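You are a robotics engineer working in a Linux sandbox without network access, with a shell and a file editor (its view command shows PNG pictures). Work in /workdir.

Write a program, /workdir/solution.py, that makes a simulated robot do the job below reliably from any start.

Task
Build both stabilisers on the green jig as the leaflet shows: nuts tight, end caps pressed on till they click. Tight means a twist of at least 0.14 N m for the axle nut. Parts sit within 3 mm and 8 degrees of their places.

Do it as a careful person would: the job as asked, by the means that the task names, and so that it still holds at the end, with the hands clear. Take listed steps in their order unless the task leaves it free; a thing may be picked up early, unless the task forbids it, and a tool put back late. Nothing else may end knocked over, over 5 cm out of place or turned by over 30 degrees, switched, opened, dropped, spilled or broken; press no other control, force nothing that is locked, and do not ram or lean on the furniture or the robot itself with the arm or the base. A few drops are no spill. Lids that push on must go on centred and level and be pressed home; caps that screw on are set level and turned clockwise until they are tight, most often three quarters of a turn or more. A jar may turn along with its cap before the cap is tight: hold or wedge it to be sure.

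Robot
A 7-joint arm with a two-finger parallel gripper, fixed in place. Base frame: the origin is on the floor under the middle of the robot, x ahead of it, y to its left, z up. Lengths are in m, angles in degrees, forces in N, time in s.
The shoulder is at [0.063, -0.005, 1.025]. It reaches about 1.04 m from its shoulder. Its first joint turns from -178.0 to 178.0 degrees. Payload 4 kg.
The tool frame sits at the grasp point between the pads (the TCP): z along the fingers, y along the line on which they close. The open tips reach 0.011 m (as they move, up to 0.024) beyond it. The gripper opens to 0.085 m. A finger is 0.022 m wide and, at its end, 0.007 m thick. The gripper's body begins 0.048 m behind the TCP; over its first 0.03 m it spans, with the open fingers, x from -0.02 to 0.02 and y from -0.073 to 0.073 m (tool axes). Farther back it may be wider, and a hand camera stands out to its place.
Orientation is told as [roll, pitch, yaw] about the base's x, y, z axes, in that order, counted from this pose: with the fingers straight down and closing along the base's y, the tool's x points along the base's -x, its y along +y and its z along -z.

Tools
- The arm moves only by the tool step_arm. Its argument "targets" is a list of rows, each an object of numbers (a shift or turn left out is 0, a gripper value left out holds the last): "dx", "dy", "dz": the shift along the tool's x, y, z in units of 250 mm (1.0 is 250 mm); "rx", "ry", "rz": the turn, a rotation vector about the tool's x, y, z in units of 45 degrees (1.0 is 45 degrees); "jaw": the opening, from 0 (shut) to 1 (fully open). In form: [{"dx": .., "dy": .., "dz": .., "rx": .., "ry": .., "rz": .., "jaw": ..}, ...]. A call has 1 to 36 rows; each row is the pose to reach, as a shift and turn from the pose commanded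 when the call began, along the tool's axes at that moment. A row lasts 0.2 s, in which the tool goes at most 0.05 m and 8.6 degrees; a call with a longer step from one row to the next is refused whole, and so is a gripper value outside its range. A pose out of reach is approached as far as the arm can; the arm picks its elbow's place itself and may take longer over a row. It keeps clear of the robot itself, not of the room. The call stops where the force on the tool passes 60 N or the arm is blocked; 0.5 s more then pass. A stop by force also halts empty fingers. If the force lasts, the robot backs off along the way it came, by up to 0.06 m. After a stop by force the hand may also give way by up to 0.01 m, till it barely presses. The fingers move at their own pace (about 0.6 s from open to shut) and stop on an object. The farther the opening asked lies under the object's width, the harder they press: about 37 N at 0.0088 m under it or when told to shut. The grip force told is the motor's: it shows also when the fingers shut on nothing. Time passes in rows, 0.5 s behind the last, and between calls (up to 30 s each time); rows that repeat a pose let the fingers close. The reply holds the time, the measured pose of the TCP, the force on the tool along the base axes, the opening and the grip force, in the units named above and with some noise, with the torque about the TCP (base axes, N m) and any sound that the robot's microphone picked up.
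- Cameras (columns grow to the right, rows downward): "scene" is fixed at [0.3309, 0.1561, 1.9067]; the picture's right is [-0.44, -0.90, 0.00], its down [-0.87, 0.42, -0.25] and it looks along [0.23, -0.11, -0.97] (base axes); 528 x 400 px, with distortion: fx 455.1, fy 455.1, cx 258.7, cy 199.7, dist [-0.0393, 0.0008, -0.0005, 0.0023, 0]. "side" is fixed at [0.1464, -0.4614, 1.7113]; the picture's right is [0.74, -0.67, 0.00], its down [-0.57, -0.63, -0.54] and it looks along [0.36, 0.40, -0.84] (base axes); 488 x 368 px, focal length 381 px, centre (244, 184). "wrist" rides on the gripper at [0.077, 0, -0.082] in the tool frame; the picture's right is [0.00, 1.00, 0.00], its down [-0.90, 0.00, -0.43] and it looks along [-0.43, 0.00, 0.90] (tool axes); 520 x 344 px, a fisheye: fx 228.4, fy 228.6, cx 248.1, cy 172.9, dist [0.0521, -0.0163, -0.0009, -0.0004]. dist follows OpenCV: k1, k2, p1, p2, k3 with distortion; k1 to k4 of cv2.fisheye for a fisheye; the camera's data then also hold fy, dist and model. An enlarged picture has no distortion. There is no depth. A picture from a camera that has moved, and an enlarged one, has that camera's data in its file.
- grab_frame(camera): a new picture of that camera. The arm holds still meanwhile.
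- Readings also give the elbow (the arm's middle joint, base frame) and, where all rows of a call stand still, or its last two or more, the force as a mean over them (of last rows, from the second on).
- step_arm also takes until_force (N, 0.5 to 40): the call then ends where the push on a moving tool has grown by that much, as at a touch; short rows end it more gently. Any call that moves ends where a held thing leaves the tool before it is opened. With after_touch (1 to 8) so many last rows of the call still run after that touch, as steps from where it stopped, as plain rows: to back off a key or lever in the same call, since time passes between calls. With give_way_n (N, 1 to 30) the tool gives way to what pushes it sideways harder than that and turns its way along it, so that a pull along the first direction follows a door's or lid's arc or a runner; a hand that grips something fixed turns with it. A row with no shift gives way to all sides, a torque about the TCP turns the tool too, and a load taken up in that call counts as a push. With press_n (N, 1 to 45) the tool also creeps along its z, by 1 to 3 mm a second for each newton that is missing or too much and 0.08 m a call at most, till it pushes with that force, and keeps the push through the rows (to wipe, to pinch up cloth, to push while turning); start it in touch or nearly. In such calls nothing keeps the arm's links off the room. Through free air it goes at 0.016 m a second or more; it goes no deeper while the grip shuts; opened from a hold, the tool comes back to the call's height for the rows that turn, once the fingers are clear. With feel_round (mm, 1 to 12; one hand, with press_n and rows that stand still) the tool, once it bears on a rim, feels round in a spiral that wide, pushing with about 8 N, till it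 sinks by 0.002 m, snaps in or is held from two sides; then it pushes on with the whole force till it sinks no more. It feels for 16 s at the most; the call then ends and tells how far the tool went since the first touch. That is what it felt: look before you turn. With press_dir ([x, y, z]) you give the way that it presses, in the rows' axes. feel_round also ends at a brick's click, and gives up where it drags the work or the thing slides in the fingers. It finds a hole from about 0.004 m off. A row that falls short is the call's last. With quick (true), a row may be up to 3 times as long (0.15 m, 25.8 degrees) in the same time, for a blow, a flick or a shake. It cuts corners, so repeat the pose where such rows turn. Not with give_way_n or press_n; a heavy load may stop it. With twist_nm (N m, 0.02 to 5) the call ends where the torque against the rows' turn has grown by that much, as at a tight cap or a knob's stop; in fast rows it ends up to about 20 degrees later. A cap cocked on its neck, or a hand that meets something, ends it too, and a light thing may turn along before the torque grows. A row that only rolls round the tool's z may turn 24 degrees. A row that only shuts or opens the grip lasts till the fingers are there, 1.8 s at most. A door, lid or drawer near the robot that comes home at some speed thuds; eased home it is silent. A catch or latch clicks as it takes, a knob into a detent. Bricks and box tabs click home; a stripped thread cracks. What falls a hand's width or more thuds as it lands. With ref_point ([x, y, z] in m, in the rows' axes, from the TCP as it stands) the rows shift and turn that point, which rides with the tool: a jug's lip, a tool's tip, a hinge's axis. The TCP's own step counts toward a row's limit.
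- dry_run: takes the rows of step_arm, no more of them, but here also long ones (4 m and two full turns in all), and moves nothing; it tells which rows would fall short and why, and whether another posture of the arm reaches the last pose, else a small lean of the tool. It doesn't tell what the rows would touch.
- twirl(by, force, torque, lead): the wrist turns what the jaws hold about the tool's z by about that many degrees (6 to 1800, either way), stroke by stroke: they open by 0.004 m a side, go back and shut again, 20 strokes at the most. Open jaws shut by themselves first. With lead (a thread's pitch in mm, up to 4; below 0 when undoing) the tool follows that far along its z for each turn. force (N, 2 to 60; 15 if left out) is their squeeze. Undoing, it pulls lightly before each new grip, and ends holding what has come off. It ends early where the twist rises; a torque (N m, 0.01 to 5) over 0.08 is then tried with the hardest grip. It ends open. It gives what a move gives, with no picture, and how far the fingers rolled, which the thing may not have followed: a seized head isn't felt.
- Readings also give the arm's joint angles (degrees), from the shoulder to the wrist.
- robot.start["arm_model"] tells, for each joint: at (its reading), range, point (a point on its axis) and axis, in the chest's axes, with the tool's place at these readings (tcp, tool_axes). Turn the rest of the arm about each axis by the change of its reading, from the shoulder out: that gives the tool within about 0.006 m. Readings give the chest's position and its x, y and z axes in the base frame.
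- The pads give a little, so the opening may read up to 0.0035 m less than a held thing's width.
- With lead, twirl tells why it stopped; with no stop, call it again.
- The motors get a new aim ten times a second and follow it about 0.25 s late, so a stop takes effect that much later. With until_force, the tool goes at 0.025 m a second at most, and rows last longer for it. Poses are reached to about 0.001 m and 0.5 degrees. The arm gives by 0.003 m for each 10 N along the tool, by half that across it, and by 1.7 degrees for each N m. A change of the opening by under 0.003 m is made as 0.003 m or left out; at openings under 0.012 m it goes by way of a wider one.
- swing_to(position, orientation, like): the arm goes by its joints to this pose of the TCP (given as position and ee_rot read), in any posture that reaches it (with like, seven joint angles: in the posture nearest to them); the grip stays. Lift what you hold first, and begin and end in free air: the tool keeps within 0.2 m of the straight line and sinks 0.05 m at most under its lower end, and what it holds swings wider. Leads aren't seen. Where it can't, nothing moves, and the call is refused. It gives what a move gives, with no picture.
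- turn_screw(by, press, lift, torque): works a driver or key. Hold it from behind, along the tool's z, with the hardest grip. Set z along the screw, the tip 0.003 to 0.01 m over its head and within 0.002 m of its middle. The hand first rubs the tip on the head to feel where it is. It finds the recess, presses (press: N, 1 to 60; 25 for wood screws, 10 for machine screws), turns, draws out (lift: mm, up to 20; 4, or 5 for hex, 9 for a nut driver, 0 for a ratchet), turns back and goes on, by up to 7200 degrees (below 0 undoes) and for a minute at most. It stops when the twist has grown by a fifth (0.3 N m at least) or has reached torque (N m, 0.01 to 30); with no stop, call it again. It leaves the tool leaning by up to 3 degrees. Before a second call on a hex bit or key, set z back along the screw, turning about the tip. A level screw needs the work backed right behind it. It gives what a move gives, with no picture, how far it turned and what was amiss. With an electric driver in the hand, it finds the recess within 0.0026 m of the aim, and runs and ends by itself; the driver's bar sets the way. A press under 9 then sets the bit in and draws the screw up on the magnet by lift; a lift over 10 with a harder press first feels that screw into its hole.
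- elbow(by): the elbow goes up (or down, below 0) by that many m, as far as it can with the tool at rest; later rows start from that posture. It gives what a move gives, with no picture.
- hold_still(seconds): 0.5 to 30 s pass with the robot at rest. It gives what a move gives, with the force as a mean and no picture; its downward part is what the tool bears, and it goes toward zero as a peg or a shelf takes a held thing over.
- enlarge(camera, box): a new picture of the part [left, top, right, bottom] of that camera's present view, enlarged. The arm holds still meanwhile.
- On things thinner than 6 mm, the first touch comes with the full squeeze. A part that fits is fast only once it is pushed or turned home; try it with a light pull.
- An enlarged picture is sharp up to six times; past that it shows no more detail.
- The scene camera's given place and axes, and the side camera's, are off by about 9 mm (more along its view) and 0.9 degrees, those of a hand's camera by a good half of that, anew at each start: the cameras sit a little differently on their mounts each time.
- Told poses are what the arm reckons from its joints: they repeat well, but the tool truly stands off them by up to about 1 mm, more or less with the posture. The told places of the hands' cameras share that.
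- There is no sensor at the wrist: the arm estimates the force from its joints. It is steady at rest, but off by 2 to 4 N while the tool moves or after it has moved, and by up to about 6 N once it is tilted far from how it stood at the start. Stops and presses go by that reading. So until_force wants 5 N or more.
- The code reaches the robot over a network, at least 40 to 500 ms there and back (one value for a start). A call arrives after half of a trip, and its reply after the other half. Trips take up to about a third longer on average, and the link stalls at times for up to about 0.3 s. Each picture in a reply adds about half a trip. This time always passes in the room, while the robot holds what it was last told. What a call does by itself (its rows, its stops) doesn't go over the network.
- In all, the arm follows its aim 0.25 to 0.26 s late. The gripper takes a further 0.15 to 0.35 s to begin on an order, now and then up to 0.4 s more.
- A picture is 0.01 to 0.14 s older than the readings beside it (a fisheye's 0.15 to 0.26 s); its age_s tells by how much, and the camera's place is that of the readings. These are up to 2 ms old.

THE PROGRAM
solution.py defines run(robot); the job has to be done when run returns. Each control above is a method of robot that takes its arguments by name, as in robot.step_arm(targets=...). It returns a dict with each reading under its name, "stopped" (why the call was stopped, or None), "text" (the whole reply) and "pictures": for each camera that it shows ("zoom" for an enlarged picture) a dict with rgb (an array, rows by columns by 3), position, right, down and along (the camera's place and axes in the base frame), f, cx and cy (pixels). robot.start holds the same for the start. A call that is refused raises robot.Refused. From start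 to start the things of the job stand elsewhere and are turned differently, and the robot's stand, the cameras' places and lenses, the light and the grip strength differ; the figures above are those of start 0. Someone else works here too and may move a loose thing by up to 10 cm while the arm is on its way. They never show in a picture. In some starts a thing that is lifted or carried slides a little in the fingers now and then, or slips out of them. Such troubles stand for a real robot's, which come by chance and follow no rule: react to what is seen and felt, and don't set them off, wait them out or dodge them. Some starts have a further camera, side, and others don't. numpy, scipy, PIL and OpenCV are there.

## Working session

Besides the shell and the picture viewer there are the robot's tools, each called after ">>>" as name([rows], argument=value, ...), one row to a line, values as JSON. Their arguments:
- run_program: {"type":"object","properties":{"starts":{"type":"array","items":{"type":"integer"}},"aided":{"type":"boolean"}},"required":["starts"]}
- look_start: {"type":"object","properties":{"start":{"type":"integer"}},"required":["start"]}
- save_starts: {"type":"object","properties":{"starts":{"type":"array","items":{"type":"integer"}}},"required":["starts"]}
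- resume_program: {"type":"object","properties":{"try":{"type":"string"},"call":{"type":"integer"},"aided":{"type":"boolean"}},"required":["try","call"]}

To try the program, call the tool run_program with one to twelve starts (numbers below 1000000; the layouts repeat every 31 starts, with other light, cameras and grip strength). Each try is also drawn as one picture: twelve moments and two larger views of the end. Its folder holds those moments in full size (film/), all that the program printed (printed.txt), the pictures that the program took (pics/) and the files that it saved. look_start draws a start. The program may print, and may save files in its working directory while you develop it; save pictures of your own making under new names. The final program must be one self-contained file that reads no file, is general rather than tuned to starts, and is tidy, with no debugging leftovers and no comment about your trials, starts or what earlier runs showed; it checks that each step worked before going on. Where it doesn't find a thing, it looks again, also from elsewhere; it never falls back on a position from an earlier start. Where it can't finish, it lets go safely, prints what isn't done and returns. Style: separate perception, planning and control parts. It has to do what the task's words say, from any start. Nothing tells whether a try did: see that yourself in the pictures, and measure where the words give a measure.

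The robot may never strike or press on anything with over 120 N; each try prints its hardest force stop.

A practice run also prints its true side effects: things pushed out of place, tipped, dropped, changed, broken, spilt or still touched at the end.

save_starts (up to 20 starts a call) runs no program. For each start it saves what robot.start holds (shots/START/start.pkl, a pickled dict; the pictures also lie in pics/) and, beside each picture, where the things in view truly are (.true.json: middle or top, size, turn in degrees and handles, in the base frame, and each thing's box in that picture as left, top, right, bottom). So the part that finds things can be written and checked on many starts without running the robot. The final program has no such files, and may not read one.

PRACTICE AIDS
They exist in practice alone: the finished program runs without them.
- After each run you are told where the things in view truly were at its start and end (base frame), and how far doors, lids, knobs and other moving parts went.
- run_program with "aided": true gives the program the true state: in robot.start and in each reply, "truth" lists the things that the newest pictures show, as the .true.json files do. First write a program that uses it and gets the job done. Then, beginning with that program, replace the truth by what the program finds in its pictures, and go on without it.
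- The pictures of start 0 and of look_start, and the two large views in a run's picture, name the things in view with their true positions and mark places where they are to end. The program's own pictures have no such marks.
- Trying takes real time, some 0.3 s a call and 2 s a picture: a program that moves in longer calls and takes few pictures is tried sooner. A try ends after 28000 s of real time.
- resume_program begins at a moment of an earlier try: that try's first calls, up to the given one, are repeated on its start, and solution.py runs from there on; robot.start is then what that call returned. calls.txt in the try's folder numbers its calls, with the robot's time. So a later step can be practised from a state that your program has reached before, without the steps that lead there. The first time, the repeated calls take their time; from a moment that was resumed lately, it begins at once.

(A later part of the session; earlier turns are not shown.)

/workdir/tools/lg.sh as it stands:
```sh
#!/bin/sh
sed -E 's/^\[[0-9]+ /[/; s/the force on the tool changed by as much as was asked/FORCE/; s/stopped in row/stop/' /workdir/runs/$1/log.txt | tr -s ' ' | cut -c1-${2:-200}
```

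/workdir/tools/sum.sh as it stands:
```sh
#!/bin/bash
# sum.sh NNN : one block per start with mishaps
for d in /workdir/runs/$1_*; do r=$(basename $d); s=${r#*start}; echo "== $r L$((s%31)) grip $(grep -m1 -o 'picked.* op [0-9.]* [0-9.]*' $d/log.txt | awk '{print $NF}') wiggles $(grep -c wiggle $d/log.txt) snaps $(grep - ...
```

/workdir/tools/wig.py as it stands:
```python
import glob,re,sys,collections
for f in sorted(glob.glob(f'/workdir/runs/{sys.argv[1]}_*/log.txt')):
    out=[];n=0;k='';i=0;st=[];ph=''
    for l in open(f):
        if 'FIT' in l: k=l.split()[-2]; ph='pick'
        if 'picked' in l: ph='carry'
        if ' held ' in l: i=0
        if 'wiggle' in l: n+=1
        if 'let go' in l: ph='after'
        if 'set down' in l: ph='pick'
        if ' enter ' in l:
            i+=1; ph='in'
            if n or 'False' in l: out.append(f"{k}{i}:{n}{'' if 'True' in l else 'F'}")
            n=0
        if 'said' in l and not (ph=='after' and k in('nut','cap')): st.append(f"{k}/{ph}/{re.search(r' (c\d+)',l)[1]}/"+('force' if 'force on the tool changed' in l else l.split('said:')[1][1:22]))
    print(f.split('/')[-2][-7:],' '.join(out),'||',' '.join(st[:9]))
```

>>> run_program(starts=[33,50,34,35,39,40,42,43,47,48,77,44])

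```text
start 33: the program ran to its end; ended at 1519 s after 596 calls; force stops 0; side effects: none; picture: runs/018_start33/film.png
truly, at the start (base frame, m): stabiliser jig middle [0.35, 0.449, 0.818], turned -45.0 degrees; axle bolt middle [0.194, 0.346, 0.784], turned -164.0 degrees; brass bush middle [0.02, 0.61, 0.771], turned -45.0 degrees; stabiliser wheel middle [-0.115, 0.735, 0.766], turned -104.0 degrees; wide washer middle [0.092, 0.608, 0.762], turned -45.0 degrees; wide washer middle [0.057, 0.573, 0.762], turned -45.0 degrees; spacer middle [-0.112, 0.553, 0.746], turned 78.0 degrees; cranked bracket middle [0.13, 0.512, 0.796], turned -45.0 degrees; axle bolt middle [0.303, 0.242, 0.784], turned 80.0 degrees; brass bush middle [0.527, 0.13, 0.771], turned -43.0 degrees; stabiliser wheel middle [0.635, -0.018, 0.767], turned -14.0 degrees; wide washer middle [0.523, 0.202, 0.762], turned -43.0 degrees; wide washer middle [0.489, 0.165, 0.762], turned -43.0 degrees; spacer middle [0.467, 0.221, 0.758], turned -131.0 degrees; cranked bracket middle [0.425, 0.236, 0.796], turned -43.0 degrees; axle nut middle [0.035, 0.448, 0.745], turned -65.0 degrees
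truly, at the end (base frame, m): stabiliser jig middle [0.35, 0.449, 0.818], turned -45.0 degrees; axle bolt middle [0.266, 0.467, 0.807], turned -170.0 degrees; brass bush middle [0.266, 0.467, 0.79], turned -76.0 degrees; stabiliser wheel middle [0.265, 0.466, 0.79], turned 145.0 degrees; wide washer middle [0.265, 0.467, 0.811], turned -25.0 degrees; wide washer middle [0.265, 0.467, 0.829], turned 12.0 degrees; spacer middle [0.367, 0.365, 0.818], turned 59.0 degrees; cranked bracket middle [0.314, 0.514, 0.856], turned -46.0 degrees; axle bolt middle [0.368, 0.365, 0.807], turned 130.0 degrees; brass bush middle [0.367, 0.365, 0.79], turned -24.0 degrees; stabiliser wheel middle [0.367, 0.365, 0.79], turned 77.0 degrees; wide washer middle [0.368, 0.365, 0.829], turned -22.0 degrees; cranked bracket middle [0.415, 0.412, 0.856], turned -46.0 degrees; axle nut middle [0.266, 0.467, 0.835], turned -76.0 degrees; end cap middle [0.266, 0.467, 0.851], turned 39.0 degrees; axle nut middle [0.368, 0.365, 0.835], turned 105.0 degrees
Trying again: the fingers missed the spacer.
Trying again: the bracket slipped out of the fingers.
Trying again: the bracket is not on the jig.
Both stabilisers are built.

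start 50: the program ran to its end; ended at 1463 s after 612 calls; force stops 0; side effects: none; picture: runs/018_start50/film.png
truly, at the start (base frame, m): stabiliser jig middle [0.421, 0.52, 0.818], turned -45.0 degrees; axle bolt middle [-0.011, 0.648, 0.784], turned 18.0 degrees; brass bush middle [0.091, 0.68, 0.771], turned -45.0 degrees; stabiliser wheel middle [0.031, 0.823, 0.77], turned -138.0 degrees; wide washer middle [0.163, 0.679, 0.762], turned -45.0 degrees; wide washer middle [0.127, 0.643, 0.762], turned -45.0 degrees; spacer middle [0.282, 0.785, 0.746], turned 125.0 degrees; cranked bracket middle [0.201, 0.583, 0.796], turned -45.0 degrees; axle bolt middle [0.458, 0.13, 0.784], turned -111.0 degrees; brass bush middle [0.593, 0.196, 0.771], turned -45.0 degrees; stabiliser wheel middle [0.655, 0.134, 0.77], turned -45.0 degrees; wide washer middle [0.591, 0.268, 0.762], turned -45.0 degrees; wide washer middle [0.556, 0.233, 0.762], turned -45.0 degrees; spacer middle [0.309, 0.384, 0.746], turned -5.0 degrees; cranked bracket middle [0.494, 0.306, 0.796], turned -45.0 degrees; axle nut middle [-0.08, 0.765, 0.745], turned -21.0 degrees
truly, at the end (base frame, m): stabiliser jig middle [0.421, 0.52, 0.818], turned -45.0 degrees; axle bolt middle [0.337, 0.538, 0.807], turned 10.0 degrees; brass bush middle [0.337, 0.538, 0.79], turned -74.0 degrees; stabiliser wheel middle [0.337, 0.538, 0.79], turned 131.0 degrees; wide washer middle [0.337, 0.537, 0.811], turned -71.0 degrees; wide washer middle [0.337, 0.538, 0.829], turned -52.0 degrees; spacer middle [0.438, 0.436, 0.818], turned 76.0 degrees; cranked bracket middle [0.385, 0.585, 0.856], turned -46.0 degrees; axle bolt middle [0.438, 0.436, 0.807], turned -49.0 degrees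; brass bush middle [0.438, 0.436, 0.79], turned 22.0 degrees; stabiliser wheel middle [0.438, 0.435, 0.79], turned -11.0 degrees; wide washer middle [0.438, 0.436, 0.829], turned -41.0 degrees; spacer middle [0.337, 0.538, 0.818], turned -5.0 degrees; cranked bracket middle [0.486, 0.484, 0.856], turned -45.0 degrees; axle nut middle [0.337, 0.538, 0.835], turned -133.0 degrees; end cap middle [0.336, 0.538, 0.852], turned 107.0 degrees
Trying again: the wheel slipped out of the fingers.
Both stabilisers are built.

start 34: the program ran to its end; ended at 1400 s after 576 calls; force stops 0; side effects: none; picture: runs/018_start34/film.png
truly, at the start (base frame, m): stabiliser jig middle [0.456, 0.484, 0.818], turned -45.0 degrees; axle bolt middle [0.067, 0.644, 0.796], turned 57.0 degrees; brass bush middle [0.115, 0.66, 0.771], turned -46.0 degrees; stabiliser wheel middle [-0.024, 0.697, 0.77], turned -118.0 degrees; wide washer middle [0.188, 0.658, 0.762], turned -46.0 degrees; wide washer middle [0.152, 0.623, 0.762], turned -46.0 degrees; spacer middle [0.198, 0.605, 0.758], turned 54.0 degrees; cranked bracket middle [0.225, 0.561, 0.796], turned -46.0 degrees; axle bolt middle [0.755, 0.03, 0.784], turned -66.0 degrees; brass bush middle [0.627, 0.171, 0.771], turned -43.0 degrees; stabiliser wheel middle [0.636, 0.054, 0.77], turned 41.0 degrees; wide washer middle [0.624, 0.243, 0.762], turned -43.0 degrees; wide washer middle [0.59, 0.207, 0.762], turned -43.0 degrees; spacer middle [0.452, 0.164, 0.746], turned 12.0 degrees; cranked bracket middle [0.527, 0.278, 0.796], turned -43.0 degrees; axle nut middle [0.135, 0.468, 0.745], turned -4.0 degrees
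truly, at the end (base frame, m): stabiliser jig middle [0.456, 0.484, 0.818], turned -45.0 degrees; axle bolt middle [0.372, 0.502, 0.807], turned 11.0 degrees; brass bush middle [0.372, 0.503, 0.79], turned -65.0 degrees; stabiliser wheel middle [0.372, 0.502, 0.79], turned -161.0 degrees; wide washer middle [0.372, 0.502, 0.811], turned -67.0 degrees; wide washer middle [0.372, 0.502, 0.829], turned -56.0 degrees; spacer middle [0.372, 0.502, 0.818], turned -37.0 degrees; cranked bracket middle [0.419, 0.55, 0.856], turned -45.0 degrees; axle bolt middle [0.474, 0.4, 0.807], turned -49.0 degrees; brass bush middle [0.474, 0.4, 0.79], turned -26.0 degrees; stabiliser wheel middle [0.474, 0.4, 0.79], turned 73.0 degrees; wide washer middle [0.474, 0.401, 0.829], turned -26.0 degrees; spacer middle [0.473, 0.4, 0.818], turned 34.0 degrees; cranked bracket middle [0.521, 0.449, 0.856], turned -45.0 degrees; axle nut middle [0.372, 0.502, 0.835], turned -73.0 degrees; end cap middle [0.372, 0.502, 0.851], turned 25.0 degrees
Both stabilisers are built.

start 35: the program ran to its end; ended at 1304 s after 597 calls; force stops 0; side effects: none; picture: runs/018_start35/film.png
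truly, at the start (base frame, m): stabiliser jig middle [0.491, 0.52, 0.818], turned -45.0 degrees; axle bolt middle [0.286, 0.419, 0.784], turned -89.0 degrees; brass bush middle [0.162, 0.669, 0.771], turned -45.0 degrees; stabiliser wheel middle [0.081, 0.761, 0.77], turned -71.0 degrees; wide washer middle [0.235, 0.668, 0.762], turned -45.0 degrees; wide washer middle [0.199, 0.632, 0.762], turned -45.0 degrees; spacer middle [0.217, 0.458, 0.746], turned 103.0 degrees; cranked bracket middle [0.273, 0.572, 0.796], turned -45.0 degrees; axle bolt middle [0.618, 0.283, 0.796], turned 136.0 degrees; brass bush middle [0.666, 0.195, 0.771], turned -42.0 degrees; stabiliser wheel middle [0.72, 0.095, 0.77], turned 47.0 degrees; wide washer middle [0.661, 0.267, 0.762], turned -42.0 degrees; wide washer middle [0.627, 0.23, 0.762], turned -42.0 degrees; spacer middle [0.339, 0.356, 0.746], turned -157.0 degrees; cranked bracket middle [0.563, 0.3, 0.796], turned -42.0 degrees; axle nut middle [0.202, 0.729, 0.757], turned 155.0 degrees
truly, at the end (base frame, m): stabiliser jig middle [0.491, 0.52, 0.818], turned -45.0 degrees; axle bolt middle [0.407, 0.537, 0.807], turned -110.0 degrees; brass bush middle [0.407, 0.537, 0.79], turned -75.0 degrees; stabiliser wheel middle [0.407, 0.537, 0.79], turned -130.0 degrees; wide washer middle [0.407, 0.538, 0.811], turned -56.0 degrees; wide washer middle [0.407, 0.538, 0.829], turned -52.0 degrees; spacer middle [0.509, 0.436, 0.818], turned 73.0 degrees; cranked bracket middle [0.455, 0.585, 0.856], turned -46.0 degrees; axle bolt middle [0.509, 0.436, 0.807], turned 131.0 degrees; brass bush middle [0.509, 0.436, 0.79], turned -27.0 degrees; stabiliser wheel middle [0.509, 0.435, 0.79], turned 79.0 degrees; wide washer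 middle [0.509, 0.436, 0.811], turned -23.0 degrees; wide washer middle [0.509, 0.436, 0.829], turned -26.0 degrees; spacer middle [0.407, 0.538, 0.818], turned -155.0 degrees; cranked bracket middle [0.557, 0.484, 0.856], turned -45.0 degrees; axle nut middle [0.407, 0.537, 0.835], turned 111.0 degrees
Trying again: the nut slipped out of the fingers.
Trying again: the nut is not on the jig.
Both stabilisers are built.

start 39: the program ran to its end; ended at 1406 s after 584 calls; force stops 0; side effects: none; picture: runs/018_start39/film.png
truly, at the start (base frame, m): stabiliser jig middle [0.615, 0.12, 0.818], turned -90.0 degrees; axle bolt middle [0.456, 0.235, 0.784], turned -52.0 degrees; brass bush middle [0.482, 0.457, 0.771], turned -88.0 degrees; stabiliser wheel middle [0.441, 0.613, 0.77], turned 120.0 degrees; wide washer middle [0.534, 0.407, 0.762], turned -88.0 degrees; wide washer middle [0.484, 0.405, 0.762], turned -88.0 degrees; spacer middle [0.55, 0.476, 0.758], turned 40.0 degrees; cranked bracket middle [0.496, 0.31, 0.796], turned -88.0 degrees; axle bolt middle [0.39, -0.196, 0.784], turned -9.0 degrees; brass bush middle [0.509, -0.226, 0.771], turned -88.0 degrees; stabiliser wheel middle [0.481, -0.4, 0.767], turned 43.0 degrees; wide washer middle [0.557, -0.173, 0.762], turned -88.0 degrees; wide washer middle [0.507, -0.174, 0.762], turned -88.0 degrees; spacer middle [0.397, -0.248, 0.746], turned 14.0 degrees; cranked bracket middle [0.514, -0.079, 0.796], turned -88.0 degrees; axle nut middle [0.41, 0.491, 0.757], turned -27.0 degrees
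truly, at the end (base frame, m): stabiliser jig middle [0.615, 0.12, 0.818], turned -90.0 degrees; axle bolt middle [0.568, 0.192, 0.807], turned -95.0 degrees; brass bush middle [0.568, 0.192, 0.79], turned -117.0 degrees; stabiliser wheel middle [0.567, 0.192, 0.79], turned 100.0 degrees; wide washer middle [0.568, 0.192, 0.829], turned -93.0 degrees; cranked bracket middle [0.635, 0.192, 0.856], turned -91.0 degrees; axle bolt middle [0.568, 0.048, 0.807], turned 25.0 degrees; brass bush middle [0.567, 0.048, 0.79], turned -74.0 degrees; stabiliser wheel middle [0.567, 0.048, 0.79], turned 143.0 degrees; wide washer middle [0.568, 0.048, 0.811], turned -81.0 degrees; wide washer middle [0.568, 0.048, 0.829], turned -79.0 degrees; spacer middle [0.568, 0.048, 0.818], turned 27.0 degrees; cranked bracket middle [0.635, 0.048, 0.856], turned -90.0 degrees; axle nut middle [0.568, 0.048, 0.835], turned -122.0 degrees; end cap middle [0.568, 0.048, 0.851], turned 95.0 degrees; axle nut middle [0.568, 0.192, 0.835], turned 57.0 degrees
Trying again: the wheel slipped out of the fingers.
Both stabilisers are built.

start 40: the program ran to its end; ended at 1415 s after 599 calls; force stops 0; side effects: none; picture: runs/018_start40/film.png
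truly, at the start (base frame, m): stabiliser jig middle [0.456, 0.414, 0.818], turned -45.0 degrees; axle bolt middle [0.238, 0.602, 0.784], turned 166.0 degrees; brass bush middle [0.126, 0.574, 0.771], turned -45.0 degrees; stabiliser wheel middle [0.05, 0.674, 0.77], turned 50.0 degrees; wide washer middle [0.198, 0.573, 0.762], turned -45.0 degrees; wide washer middle [0.163, 0.537, 0.762], turned -45.0 degrees; spacer middle [0.265, 0.368, 0.746], turned 103.0 degrees; cranked bracket middle [0.236, 0.477, 0.796], turned -45.0 degrees; axle bolt middle [0.532, 0.111, 0.796], turned -142.0 degrees; brass bush middle [0.617, 0.083, 0.771], turned -45.0 degrees; stabiliser wheel middle [0.658, -0.023, 0.77], turned -166.0 degrees; wide washer middle [0.615, 0.156, 0.762], turned -45.0 degrees; wide washer middle [0.58, 0.12, 0.762], turned -45.0 degrees; spacer middle [0.466, 0.088, 0.746], turned 6.0 degrees; cranked bracket middle [0.519, 0.194, 0.796], turned -45.0 degrees; axle nut middle [0.272, 0.3, 0.745], turned -37.0 degrees
truly, at the end (base frame, m): stabiliser jig middle [0.456, 0.414, 0.818], turned -45.0 degrees; axle bolt middle [0.372, 0.431, 0.807], turned 130.0 degrees; brass bush middle [0.372, 0.431, 0.79], turned -85.0 degrees; stabiliser wheel middle [0.371, 0.431, 0.79], turned 2.0 degrees; wide washer middle [0.372, 0.431, 0.811], turned -55.0 degrees; wide washer middle [0.371, 0.431, 0.829], turned -55.0 degrees; spacer middle [0.372, 0.432, 0.818], turned 94.0 degrees; cranked bracket middle [0.419, 0.479, 0.856], turned -45.0 degrees; axle bolt middle [0.474, 0.33, 0.807], turned -110.0 degrees; brass bush middle [0.474, 0.329, 0.79], turned -16.0 degrees; stabiliser wheel middle [0.473, 0.329, 0.79], turned -124.0 degrees; wide washer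 middle [0.473, 0.329, 0.829], turned -30.0 degrees; spacer middle [0.474, 0.33, 0.818], turned 38.0 degrees; cranked bracket middle [0.522, 0.377, 0.856], turned -45.0 degrees; axle nut middle [0.372, 0.431, 0.835], turned -78.0 degrees; end cap middle [0.474, 0.329, 0.851], turned -2.0 degrees
Trying again: the fingers missed the wheel.
Trying again: the bracket slipped out of the fingers.
Trying again: the bracket is not on the jig.
Both stabilisers are built.

start 42: the program ran to its end; ended at 1400 s after 606 calls; force stops 0; side effects: none; picture: runs/018_start42/film.png
truly, at the start (base frame, m): stabiliser jig middle [0.385, 0.484, 0.818], turned -45.0 degrees; axle bolt middle [0.211, 0.717, 0.784], turned -9.0 degrees; brass bush middle [0.055, 0.645, 0.771], turned -45.0 degrees; stabiliser wheel middle [-0.086, 0.767, 0.766], turned 70.0 degrees; wide washer middle [0.127, 0.643, 0.762], turned -45.0 degrees; wide washer middle [0.092, 0.608, 0.762], turned -45.0 degrees; spacer middle [0.067, 0.777, 0.746], turned -172.0 degrees; cranked bracket middle [0.165, 0.547, 0.796], turned -45.0 degrees; axle bolt middle [0.506, 0.045, 0.784], turned 147.0 degrees; brass bush middle [0.553, 0.17, 0.771], turned -44.0 degrees; stabiliser wheel middle [0.649, 0.056, 0.77], turned 138.0 degrees; wide washer middle [0.551, 0.242, 0.762], turned -44.0 degrees; wide washer middle [0.516, 0.206, 0.762], turned -44.0 degrees; spacer middle [0.344, 0.337, 0.746], turned -18.0 degrees; cranked bracket middle [0.455, 0.279, 0.796], turned -44.0 degrees; axle nut middle [-0.001, 0.535, 0.745], turned -163.0 degrees
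truly, at the end (base frame, m): stabiliser jig middle [0.385, 0.484, 0.818], turned -45.0 degrees; axle bolt middle [0.301, 0.502, 0.807], turned -50.0 degrees; brass bush middle [0.301, 0.502, 0.79], turned -78.0 degrees; stabiliser wheel middle [0.301, 0.503, 0.79], turned 67.0 degrees; wide washer middle [0.301, 0.503, 0.811], turned -48.0 degrees; wide washer middle [0.301, 0.503, 0.829], turned -21.0 degrees; spacer middle [0.402, 0.4, 0.818], turned -131.0 degrees; cranked bracket middle [0.349, 0.55, 0.856], turned -46.0 degrees; axle bolt middle [0.403, 0.4, 0.807], turned -170.0 degrees; brass bush middle [0.403, 0.4, 0.79], turned -29.0 degrees; stabiliser wheel middle [0.403, 0.399, 0.79], turned -179.0 degrees; wide washer middle [0.403, 0.4, 0.829], turned -27.0 degrees; spacer middle [0.301, 0.502, 0.818], turned 23.0 degrees; cranked bracket middle [0.451, 0.447, 0.856], turned -46.0 degrees; axle nut middle [0.301, 0.502, 0.835], turned 166.0 degrees; end cap middle [0.301, 0.502, 0.851], turned 24.0 degrees
Both stabilisers are built.

start 43: the program ran to its end; ended at 1370 s after 577 calls; force stops 0; side effects: none; picture: runs/018_start43/film.png
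truly, at the start (base frame, m): stabiliser jig middle [0.421, 0.449, 0.818], turned -45.0 degrees; axle bolt middle [0.086, 0.46, 0.784], turned -105.0 degrees; brass bush middle [0.091, 0.61, 0.771], turned -45.0 degrees; stabiliser wheel middle [-0.063, 0.66, 0.77], turned -2.0 degrees; wide washer middle [0.163, 0.608, 0.762], turned -45.0 degrees; wide washer middle [0.127, 0.573, 0.762], turned -45.0 degrees; spacer middle [0.168, 0.547, 0.758], turned 150.0 degrees; cranked bracket middle [0.201, 0.512, 0.796], turned -45.0 degrees; axle bolt middle [0.378, 0.204, 0.784], turned -72.0 degrees; brass bush middle [0.581, 0.119, 0.771], turned -45.0 degrees; stabiliser wheel middle [0.677, -0.024, 0.768], turned -144.0 degrees; wide washer middle [0.58, 0.191, 0.762], turned -45.0 degrees; wide washer middle [0.544, 0.156, 0.762], turned -45.0 degrees; spacer middle [0.481, 0.167, 0.758], turned -15.0 degrees; cranked bracket middle [0.484, 0.229, 0.796], turned -45.0 degrees; axle nut middle [0.251, 0.406, 0.745], turned -164.0 degrees
truly, at the end (base frame, m): stabiliser jig middle [0.421, 0.449, 0.818], turned -45.0 degrees; axle bolt middle [0.337, 0.467, 0.807], turned -170.0 degrees; brass bush middle [0.337, 0.467, 0.79], turned -76.0 degrees; stabiliser wheel middle [0.336, 0.467, 0.79], turned -42.0 degrees; wide washer middle [0.337, 0.467, 0.811], turned -56.0 degrees; wide washer middle [0.336, 0.467, 0.829], turned -45.0 degrees; spacer middle [0.336, 0.467, 0.818], turned 77.0 degrees; cranked bracket middle [0.384, 0.515, 0.856], turned -45.0 degrees; axle bolt middle [0.438, 0.365, 0.807], turned -50.0 degrees; brass bush middle [0.438, 0.365, 0.79], turned -33.0 degrees; stabiliser wheel middle [0.438, 0.365, 0.79], turned -56.0 degrees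; wide washer middle [0.438, 0.365, 0.829], turned -28.0 degrees; spacer middle [0.438, 0.365, 0.818], turned 76.0 degrees; cranked bracket middle [0.486, 0.412, 0.856], turned -46.0 degrees; axle nut middle [0.337, 0.467, 0.835], turned 40.0 degrees; end cap middle [0.337, 0.467, 0.851], turned 132.0 degrees
Both stabilisers are built.

start 47: the program ran to its end; ended at 1454 s after 623 calls; force stops 0; side effects: none; picture: runs/018_start47/film.png
truly, at the start (base frame, m): stabiliser jig middle [0.456, 0.484, 0.818], turned -45.0 degrees; axle bolt middle [0.047, 0.63, 0.796], turned -159.0 degrees; brass bush middle [0.103, 0.654, 0.771], turned -50.0 degrees; stabiliser wheel middle [0.004, 0.776, 0.77], turned 91.0 degrees; wide washer middle [0.175, 0.646, 0.762], turned -50.0 degrees; wide washer middle [0.137, 0.614, 0.762], turned -50.0 degrees; spacer middle [0.27, 0.427, 0.746], turned 21.0 degrees; cranked bracket middle [0.205, 0.547, 0.796], turned -50.0 degrees; axle bolt middle [0.354, 0.269, 0.784], turned 136.0 degrees; brass bush middle [0.62, 0.163, 0.771], turned -44.0 degrees; stabiliser wheel middle [0.692, 0.032, 0.77], turned -117.0 degrees; wide washer middle [0.618, 0.235, 0.762], turned -44.0 degrees; wide washer middle [0.583, 0.199, 0.762], turned -44.0 degrees; spacer middle [0.52, 0.125, 0.746], turned -54.0 degrees; cranked bracket middle [0.521, 0.271, 0.796], turned -44.0 degrees; axle nut middle [0.312, 0.693, 0.745], turned -88.0 degrees
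truly, at the end (base frame, m): stabiliser jig middle [0.456, 0.484, 0.818], turned -45.0 degrees; axle bolt middle [0.474, 0.4, 0.807], turned 130.0 degrees; brass bush middle [0.372, 0.502, 0.79], turned -78.0 degrees; stabiliser wheel middle [0.372, 0.501, 0.79], turned -27.0 degrees; wide washer middle [0.372, 0.502, 0.811], turned -54.0 degrees; wide washer middle [0.372, 0.502, 0.829], turned -47.0 degrees; spacer middle [0.372, 0.502, 0.818], turned 24.0 degrees; cranked bracket middle [0.419, 0.55, 0.856], turned -44.0 degrees; axle bolt middle [0.372, 0.502, 0.807], turned -169.0 degrees; brass bush middle [0.473, 0.4, 0.79], turned -29.0 degrees; stabiliser wheel middle [0.473, 0.4, 0.79], turned -74.0 degrees; wide washer middle [0.474, 0.4, 0.811], turned -43.0 degrees; wide washer middle [0.473, 0.4, 0.829], turned -28.0 degrees; spacer middle [0.473, 0.4, 0.818], turned -54.0 degrees; cranked bracket middle [0.522, 0.448, 0.856], turned -46.0 degrees; axle nut middle [0.372, 0.502, 0.835], turned -126.0 degrees
Trying again: the cap slipped out of the fingers.
Trying again: the cap is not on the jig.
Both stabilisers are built.

start 48: the program ran to its end; ended at 1440 s after 578 calls; force stops 0; side effects: none; picture: runs/018_start48/film.png
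truly, at the start (base frame, m): stabiliser jig middle [0.615, 0.07, 0.818], turned -90.0 degrees; axle bolt middle [0.44, 0.091, 0.784], turned -101.0 degrees; brass bush middle [0.495, 0.417, 0.771], turned -90.0 degrees; stabiliser wheel middle [0.521, 0.577, 0.77], turned 51.0 degrees; wide washer middle [0.545, 0.365, 0.762], turned -90.0 degrees; wide washer middle [0.495, 0.365, 0.762], turned -90.0 degrees; spacer middle [0.684, 0.331, 0.746], turned 88.0 degrees; cranked bracket middle [0.504, 0.27, 0.796], turned -90.0 degrees; axle bolt middle [0.388, -0.201, 0.784], turned -31.0 degrees; brass bush middle [0.495, -0.277, 0.771], turned -90.0 degrees; stabiliser wheel middle [0.495, -0.365, 0.77], turned -90.0 degrees; wide washer middle [0.545, -0.225, 0.762], turned -90.0 degrees; wide washer middle [0.495, -0.225, 0.762], turned -90.0 degrees; spacer middle [0.377, -0.339, 0.746], turned -158.0 degrees; cranked bracket middle [0.504, -0.13, 0.796], turned -90.0 degrees; axle nut middle [0.413, 0.203, 0.745], turned 12.0 degrees
truly, at the end (base frame, m): stabiliser jig middle [0.615, 0.07, 0.818], turned -90.0 degrees; axle bolt middle [0.568, 0.142, 0.807], turned -95.0 degrees; brass bush middle [0.568, 0.142, 0.79], turned -157.0 degrees; stabiliser wheel middle [0.568, 0.143, 0.79], turned 36.0 degrees; wide washer middle [0.568, 0.142, 0.811], turned -101.0 degrees; wide washer middle [0.568, 0.142, 0.829], turned -94.0 degrees; spacer middle [0.568, 0.142, 0.818], turned 75.0 degrees; cranked bracket middle [0.636, 0.143, 0.856], turned -90.0 degrees; axle bolt middle [0.568, -0.002, 0.807], turned -34.0 degrees; brass bush middle [0.568, -0.002, 0.79], turned -46.0 degrees; stabiliser wheel middle [0.568, -0.002, 0.79], turned -53.0 degrees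; wide washer middle [0.568, -0.002, 0.811], turned -75.0 degrees; wide washer middle [0.568, -0.002, 0.829], turned -68.0 degrees; spacer middle [0.568, -0.002, 0.818], turned -131.0 degrees; cranked bracket middle [0.635, -0.001, 0.856], turned -90.0 degrees; axle nut middle [0.568, 0.142, 0.835], turned -114.0 degrees
Trying again: the bracket slipped out of the fingers.
Both stabilisers are built.

start 77: the program ran to its end; ended at 1654 s after 778 calls; force stops 0; side effects: none; picture: runs/018_start77/film.png
truly, at the start (base frame, m): stabiliser jig middle [0.456, 0.484, 0.818], turned -45.0 degrees; axle bolt middle [0.168, 0.783, 0.77], turned 62.0 degrees; brass bush middle [0.129, 0.636, 0.771], turned -46.0 degrees; stabiliser wheel middle [0.017, 0.784, 0.766], turned 38.0 degrees; wide washer middle [0.201, 0.634, 0.762], turned -46.0 degrees; wide washer middle [0.165, 0.599, 0.762], turned -46.0 degrees; spacer middle [0.15, 0.446, 0.746], turned -22.0 degrees; cranked bracket middle [0.238, 0.537, 0.796], turned -46.0 degrees; axle bolt middle [0.451, 0.126, 0.784], turned 22.0 degrees; brass bush middle [0.619, 0.161, 0.771], turned -42.0 degrees; stabiliser wheel middle [0.684, 0.102, 0.77], turned -42.0 degrees; wide washer middle [0.613, 0.233, 0.762], turned -42.0 degrees; wide washer middle [0.58, 0.195, 0.762], turned -42.0 degrees; spacer middle [0.56, 0.081, 0.749], turned -42.0 degrees; cranked bracket middle [0.515, 0.266, 0.796], turned -42.0 degrees; axle nut middle [0.274, 0.335, 0.745], turned -71.0 degrees
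truly, at the end (base frame, m): stabiliser jig middle [0.456, 0.484, 0.818], turned -45.0 degrees; axle bolt middle [0.372, 0.502, 0.807], turned 131.0 degrees; brass bush middle [0.371, 0.502, 0.79], turned -65.0 degrees; stabiliser wheel middle [0.371, 0.502, 0.79], turned -55.0 degrees; wide washer middle [0.372, 0.502, 0.811], turned -59.0 degrees; wide washer middle [0.371, 0.502, 0.829], turned -58.0 degrees; spacer middle [0.372, 0.503, 0.818], turned -36.0 degrees; cranked bracket middle [0.419, 0.55, 0.856], turned -45.0 degrees; axle bolt middle [0.474, 0.4, 0.807], turned 70.0 degrees; brass bush middle [0.473, 0.4, 0.79], turned 5.0 degrees; stabiliser wheel middle [0.473, 0.4, 0.79], turned -5.0 degrees; wide washer middle [0.474, 0.4, 0.829], turned -23.0 degrees; cranked bracket middle [0.522, 0.448, 0.856], turned -46.0 degrees; axle nut middle [0.372, 0.502, 0.835], turned -127.0 degrees; end cap middle [0.372, 0.502, 0.852], turned 174.0 degrees; axle nut middle [0.474, 0.4, 0.835], turned 112.0 degrees
Trying again: the bolt could not be stood upright.
Trying again: the fingers missed the wheel.
Trying again: the wheel slipped out of the fingers.
Trying again: the wheel is not on the jig.
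Trying again: the cap slipped out of the fingers.
Trying again: the cap is not on the jig.
Both stabilisers are built.

start 44: the program ran to its end; ended at 1376 s after 599 calls; force stops 0; side effects: none; picture: runs/018_start44/film.png
truly, at the start (base frame, m): stabiliser jig middle [0.456, 0.484, 0.818], turned -45.0 degrees; axle bolt middle [0.028, 0.549, 0.747], turned -78.0 degrees; brass bush middle [0.124, 0.651, 0.771], turned -48.0 degrees; stabiliser wheel middle [-0.009, 0.75, 0.769], turned 68.0 degrees; wide washer middle [0.196, 0.647, 0.762], turned -48.0 degrees; wide washer middle [0.159, 0.613, 0.762], turned -48.0 degrees; spacer middle [0.277, 0.414, 0.746], turned 176.0 degrees; cranked bracket middle [0.229, 0.549, 0.796], turned -48.0 degrees; axle bolt middle [0.414, 0.335, 0.784], turned 70.0 degrees; brass bush middle [0.617, 0.154, 0.771], turned -45.0 degrees; stabiliser wheel middle [0.614, 0.02, 0.768], turned 61.0 degrees; wide washer middle [0.615, 0.226, 0.762], turned -45.0 degrees; wide washer middle [0.58, 0.191, 0.762], turned -45.0 degrees; spacer middle [0.472, 0.147, 0.746], turned -14.0 degrees; cranked bracket middle [0.519, 0.264, 0.796], turned -45.0 degrees; axle nut middle [0.071, 0.501, 0.745], turned 153.0 degrees
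truly, at the end (base frame, m): stabiliser jig middle [0.456, 0.484, 0.818], turned -45.0 degrees; axle bolt middle [0.474, 0.4, 0.807], turned -50.0 degrees; brass bush middle [0.372, 0.502, 0.79], turned -67.0 degrees; stabiliser wheel middle [0.372, 0.501, 0.79], turned -31.0 degrees; wide washer middle [0.371, 0.502, 0.811], turned -45.0 degrees; wide washer middle [0.372, 0.502, 0.829], turned -33.0 degrees; spacer middle [0.372, 0.502, 0.818], turned 158.0 degrees; cranked bracket middle [0.42, 0.55, 0.856], turned -45.0 degrees; axle bolt middle [0.372, 0.502, 0.807], turned 70.0 degrees; brass bush middle [0.474, 0.4, 0.79], turned -18.0 degrees; stabiliser wheel middle [0.473, 0.399, 0.79], turned 51.0 degrees; wide washer middle [0.474, 0.4, 0.811], turned -45.0 degrees; wide washer middle [0.474, 0.4, 0.829], turned -40.0 degrees; spacer middle [0.473, 0.4, 0.818], turned -14.0 degrees; cranked bracket middle [0.522, 0.448, 0.856], turned -45.0 degrees; axle nut middle [0.372, 0.502, 0.835], turned 103.0 degrees
Trying again: the fingers missed the cap.
Both stabilisers are built.
```

```bash
cd /workdir; tools/sum.sh 018; python tools/wig.py 018 | cut -d'|' -f1
```

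```text
== 018_start33 L2 grip 32.70 wiggles 0 snaps 2 stagings 0 [3440 t1519 c596 v110] END
[c294 v63] fingers missed the spacer;[c335 v71] bracket slipped;[c338 v72] bracket is not on the jig;
== 018_start34 L3 grip 29.30 wiggles 4 snaps 2 stagings 0 [3208 t1400 c576 v101] END

== 018_start35 L4 grip 21.40 wiggles 1 snaps 2 stagings 1 [3165 t1304 c597 v108] END
[c463 v87] nut slipped;[c466 v88] nut is not on the jig;
== 018_start39 L8 grip 40.40 wiggles 4 snaps 2 stagings 0 [3418 t1406 c584 v105] END
[c194 v47] wheel slipped;
== 018_start40 L9 grip 42.50 wiggles 0 snaps 2 stagings 0 [3293 t1415 c599 v110] END
[c167 v43] fingers missed the wheel;[c338 v71] bracket slipped;[c341 v72] bracket is not on the jig;
== 018_start42 L11 grip 31.50 wiggles 5 snaps 2 stagings 1 [3280 t1400 c606 v108] END

== 018_start43 L12 grip 39.10 wiggles 2 snaps 2 stagings 0 [3254 t1370 c577 v103] END

== 018_start44 L13 grip 37.50 wiggles 4 snaps 2 stagings 1 [3404 t1376 c599 v108] END
[c527 v96] fingers missed the cap;
== 018_start47 L16 grip 24.30 wiggles 0 snaps 2 stagings 2 [3362 t1454 c623 v114] END
[c508 v93] cap slipped;[c511 v94] cap is not on the jig;
== 018_start48 L17 grip 21.70 wiggles 1 snaps 2 stagings 0 [3288 t1440 c578 v104] END
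[c318 v66] bracket slipped;
== 018_start50 L19 grip 30.30 wiggles 12 snaps 2 stagings 0 [3401 t1463 c612 v107] END
[c228 v49] wheel slipped;
== 018_start77 L15 grip 23.10 wiggles 3 snaps 2 stagings 8 [3944 t1654 c778 v145] END
[c133 v39] bolt could not be stood upright;[c245 v59] fingers missed the wheel;[c289 v67] wheel slipped;[c292 v68] wheel is not on the jig;[c659 v124] cap slipped;[c662 v125] cap is not on the jig;
start33  
start34 wheel2:4F 
start35 bolt1:1 
start39 wheel2:4 
start40  
start42 wheel2:4F wheel2:1 
start43 bolt1:1 spacer1:1 
start44 wheel2:4 
start47  
start48 bolt1:1 
start50 wheel2:4F wheel2:4F wheel2:4 
start77 bolt1:1 wheel2:2 
```

```bash
cd /workdir
ls runs/018_start33/film/; for s in 35 48; do tools/lg.sh 018_start$s 150 | grep "fingers rolled" | cut -d' ' -f5-22; done; tools/lg.sh 018_start77 150 | sed -n '/FIT bolt/,/FIT bolt right/p' | grep -v "head \|elbow\|out of reach" | head -44; tools/lg.sh 018_start50 150 | sed -n '/FIT bush/,/FIT washer/p' | grep -v "head \|elbow\|out of reach\|pinpoint\|let go" | head -60
```

```text
00_0s.png
01_43s.png
02_75s.png
03_161s.png
04_227s.png
05_327s.png
06_469s.png
07_648s.png
08_842s.png
09_1124s.png
10_1325s.png
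11_1519s.png
fingers rolled: 880.0 | strokes: 6 [1.6 0.7 0. ] op 26.00
fingers rolled: 900.0 | strokes: 6 [0.2 0.4 0. ] op 26.40
fingers rolled: 399.0 | strokes: 5 | stopped: the twist at the wrist rose to the torque asked
fingers rolled: 30.0 | strokes: 1 [-0.8 -0.1 -1.2] op 26.90
fingers rolled: 30.0 | strokes: 1 [ 0.7 0.6 -1.4] op 30.40
fingers rolled: 900.0 | strokes: 6 [ 1.4 0.2 -0.4] op 26.40
fingers rolled: 900.0 | strokes: 6 [ 0.5 0.9 -0.9] op 26.40
fingers rolled: 373.0 | strokes: 5 | stopped: the twist at the wrist rose to the torque asked
fingers rolled: 30.0 | strokes: 1 [ 0.9 1.1 -0.5] op 26.90
fingers rolled: 30.0 | strokes: 1 [ 0. 1.2 -0.8] op 30.40
fingers rolled: 900.0 | strokes: 6 [-0.9 -0.4 0. ] op 26.00
fingers rolled: 900.0 | strokes: 6 [-2.2 -0.7 -0.9] op 26.50
fingers rolled: 373.0 | strokes: 5 | stopped: the twist at the wrist rose to the torque asked
fingers rolled: 30.0 | strokes: 1 [-0.3 -0.6 -1.3] op 26.70
fingers rolled: 30.0 | strokes: 1 [-1.7 0.3 -0.3] op 30.50
fingers rolled: 920.0 | strokes: 6 [-2.5 -1.2 0.7] op 26.00
fingers rolled: 900.0 | strokes: 6 [-0.8 -0.9 -0.7] op 26.50
fingers rolled: 322.0 | strokes: 4 | stopped: the twist at the wrist rose to the torque asked
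fingers rolled: 30.0 | strokes: 1 [-2. -1.6 -0.6] op 26.70
fingers rolled: 30.0 | strokes: 1 [-2.9 -0.2 -0.9] op 30.50
[t64 c56 v23] FIT bolt left
[t102 c62 v25] pinpoint bolt 0.54/t57@-414,8 z -14.06 [-0.4 -0.5 2.8]
[t102 c62 v25] found 2 views 1 bolt 0.43/t58@-414,8
[t102 c62 v25] pinpoint bolt 0.53/t57@-414,8 z -14.06 [-0. 0.3 2.3]
[t125 c67 v25] picked lean -74.92 [-42.3 0. 32.1] op 9.60 23.10 [ 87.7 67.8 11.6 35. -4.8 61.1 -20.5]
[t132 c70 v26] held bolt 0.59 [-1.8 -0.2 1.6 -0.1 -0.7 -0.4]
[t137 c73 v27] let go at [ 11.9 -203. -11.3] tilt 88.63 [-0.7 -0.2 2. ]
[t140 c75 v27] set down bolt 1.00/t90@0,-160
[t148 c81 v29] pinpoint bolt 0.39/t100@-6,-160 z -10.90 [-5.5 4.1 -8.6]
[t148 c81 v29] found 2 views 1 bolt 0.51/t95@-7,-160
[t148 c81 v29] pinpoint bolt 0.38/t99@-6,-160 z -10.91 [-0.1 -0.4 -4. ]
[t176 c87 v29] picked lean -95.08 [-43.5 0. 19. ] op 9.60 22.90 [59.2 42.1 9. 95.8 -7.8 47.2 9.8]
[t180 c90 v30] held bolt 0.45 [-0.9 -0.4 -0.3 -0. 3.3 -0.2]
[t186 c93 v31] let go at [ 11. -202.8 -10.8] tilt 89.94 [-1.7 0. 0.5]
[t189 c95 v31] set down bolt 1.00/t90@0,-160
[t197 c101 v33] pinpoint bolt 0.40/t96@-1,-158 z -11.62 [-0.2 1.9 -6.1]
[t197 c101 v33] found 2 views 1 bolt 0.51/t95@-1,-158
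[t197 c101 v33] pinpoint bolt 0.40/t96@-1,-158 z -11.63 [ 0.1 -0. -2.5]
[t222 c106 v33] picked lean -70.24 [-41. 0. 39.1] op 9.60 23.00 [58.1 57.9 7.9 66.1 -3.3 82.7 9. ]
[t225 c109 v34] held bolt 0.63 [-2. -0.1 -0.2 -0.2 1.5 -0.5]
[t230 c112 v35] let go at [ -18.6 -199.9 -10.6] tilt 90.72 [-0.8 1.1 -0.3]
[t233 c114 v35] set down bolt 1.00/t90@0,-160
[t242 c120 v37] pinpoint bolt 0.52/t94@0,-157 z -8.97 [ 2.5 1.5 -1. ]
[t242 c120 v37] found 2 views 1 bolt 0.52/t95@0,-157
[t242 c120 v37] pinpoint bolt 0.52/t94@0,-157 z -8.96 [0.2 0.6 1.4]
[t265 c125 v37] picked lean -65.17 [-42.7 0. 40.6] op 9.60 22.60 [ 50.2 58. 12.3 67.4 -20.2 83.7 -13.1]
[t272 c128 v38] held bolt 0.62 [-0.7 -0.4 1.6 -0.1 -0.7 -0.3]
[t277 c131 v39] let go at [ -57.6 -158.9 -20.9] tilt 3.75 [-0.4 -0.6 3.8]
[t280 c133 v39] set down bolt 1.00@-59,-160
[t280 c133 v39] MISHAP the bolt could not be stood upright
[t280 c133 v39] FIT bolt left
[t291 c139 v41] pinpoint bolt 0.68@-57,-158 z -20.67 [ 2.6 -0.5 0.8]
[t300 c144 v41] picked lean 0.10 [-0.3 -0. 57.9] op 9.60 23.00 [62.6 37.5 5. 97. -4.3 45.7 1.1]
[t303 c147 v42] held bolt 0.52 [-0.8 -0.4 1.1 -0.2 0.8 -0. ]
[t303 c148 v43] socket 0.75 [-0.5 0.1]
[t315 c153 v43] wiggle (0.5, 0.8) 3 dz -2.10 [-0.1 -0.4 -1.4]
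[t315 c153 v43] enter True [ 0.1 -0. -3.9] [-0.1 -0.4 -1.4]
[t315 c154 v43] let go at [-72.1 -48.6 1.3] tilt 0.16 [ 0.6 -0.6 -0.5]
[t320 c159 v44] tip 0.52 [-0.7 -0. ]
[t320 c159 v44] onbolt bolt 0.73 [ 0.3 0.2 -0.1 0.2 -0.3 0.1]
[t320 c159 v44] FIT bolt right
[t190 c107 v33] FIT bush left
[t210 c118 v35] picked lean -0.00 [-0.5 0. 43.2] op 13.50 29.70 [85.7 63.7 -5.4 40.8 4.9 75.6 3.3]
[t215 c121 v36] held bush 0.64 [-0.3 -0. 0.1 -0.4 -0.1 -0. ]
[t215 c121 v36] tip 0.49 [-0.1 0.5]
[t221 c125 v36] enter True [ 0.1 0.1 -4.3] [ 0.8 -2.1 1.1]
[t230 c131 v37] tip 0.48 [-0.2 0.4]
[t230 c131 v37] onbolt bush 0.79 [ 0.2 -0.1 1. -0.2 -0.1 -0. ]
[t230 c131 v37] FIT bush right
[t252 c142 v39] picked lean -0.20 [-0.4 0. 42.3] op 13.50 30.00 [ 29.9 47.4 18.1 78.6 -16.1 56.2 -20.4]
[t256 c145 v40] held bush 0.64 [ 0.5 -0.1 -0.7 -0.3 -0.1 -0. ]
[t256 c145 v40] tip 0.47 [0.1 0.4]
[t262 c149 v40] enter True [ 0.3 -0.4 -4.8] [-0.1 -3.3 1.9]
[t272 c155 v41] tip 0.47 [0.4 0.2]
[t272 c155 v41] onbolt bush 0.80 [ 1. 0.5 1.5 -0.2 0.1 0. ]
[t272 c155 v41] FIT wheel left
[t293 c166 v43] picked lean -24.90 [-18.8 0. 46.8] op 32.00 29.70 [89. 67.1 -7. 37.3 4.5 51.1 5.1]
[t298 c169 v44] held wheel 0.75 [-0.8 -0.3 0. 0.1 -0.3 0.1]
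[t308 c173 v44] enter True [ 0.2 -0. -3.6] [ 1.5 -2.7 0.2]
[t319 c177 v44] wiggle (0.8, 1.7) 0 dz -0.10 [-0.5 -1.7 8.9]
[t325 c178 v44] wiggle (1.7, 2.4) 0 dz -0.10 [ 0.3 -2.4 8.5]
[t331 c179 v44] wiggle (2.4, 3.0) 0 dz 0.00 [ 1.3 -2.3 7.9]
[t337 c180 v44] wiggle (3.0, 3.5) 0 dz -0.10 [ 0.3 -1.9 8.9]
[t337 c180 v44] enter False [1.6 0.7 0.6] [ 0.3 -1.9 8.9]
[t346 c184 v45] held wheel 0.69 [ 0.2 -0. -0.1 0.1 0.3 0.1]
[t356 c188 v45] enter True [-0. 0.1 -4. ] [-0.2 -0.5 1.4]
[t367 c192 v45] wiggle (0.8, 1.7) 0 dz 0.00 [-0.2 -0.8 6.6]
[t372 c193 v45] wiggle (1.7, 2.4) 0 dz -0.30 [-0.6 -0.2 7. ]
[t378 c194 v45] wiggle (2.4, 3.0) 0 dz 0.00 [ 0.1 -1.5 6.5]
[t384 c195 v45] wiggle (3.0, 3.5) 0 dz -0.20 [1.2 1.9 6.7]
[t384 c195 v45] enter False [0.6 0.8 0. ] [1.2 1.9 6.7]
[t390 c199 v46] held wheel 0.70 [-0.4 0.2 -0.5 -0.3 -1.1 -0.2]
[t400 c203 v46] enter True [ 0.2 0.3 -4.1] [-1.1 -1.7 0.1]
[t411 c207 v46] wiggle (0.8, 1.7) 0 dz -0.10 [ 0.3 -1.1 8.4]
[t417 c208 v46] wiggle (1.7, 2.4) 0 dz 0.00 [ 1.1 -0.8 8.4]
[t423 c209 v46] wiggle (2.4, 3.0) 0 dz 0.00 [ 0.1 -0.6 8.6]
[t428 c210 v46] wiggle (3.0, 3.5) 0 dz -5.10 [-1.5 -3.4 -0.8]
[t428 c210 v46] enter True [-0.1 -0.3 -4.7] [-1.5 -3.4 -0.8]
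[t437 c216 v47] tip 0.59 [ 0.2 -0.1]
[t437 c216 v47] onbolt wheel 0.79 [ 0.7 0.7 0.7 -0.4 0.1 0.1]
[t437 c216 v47] FIT wheel right
[t461 c228 v49] said: stop 4: the held thing left the tool; the commanded pose is now the measured one [ 0.1 -0.8 1. ] op 0.00
[t461 c228 v49] MISHAP the wheel slipped out of the fingers
[t461 c228 v49] FIT wheel right
[t464 c232 v51] found 2 views 2 wheel 0.85@438,-106 nut 0.68@370,-227
[t493 c244 v53] picked lean 0.00 [ 0.6 -0. 48. ] op 31.70 29.30 [16.5 52. 7.8 65.4 -6.7 63. 7.1]
[t499 c247 v54] held wheel 0.73 [-0.2 -0.3 0.3 0.1 -0.3 0. ]
[t508 c251 v54] enter True [-0.1 0.3 -4.5] [-0.3 -0.6 -1.6]
[t513 c254 v54] enter True [-0.1 -0.5 -4.5] [ 0.4 -1.6 0.1]
[t521 c260 v55] tip 0.52 [0.6 0.4]
[t521 c260 v55] onbolt wheel 0.82 [-0.3 -0.3 -0.3 -0.3 0.2 0.1]
[t521 c260 v55] FIT washer left
```

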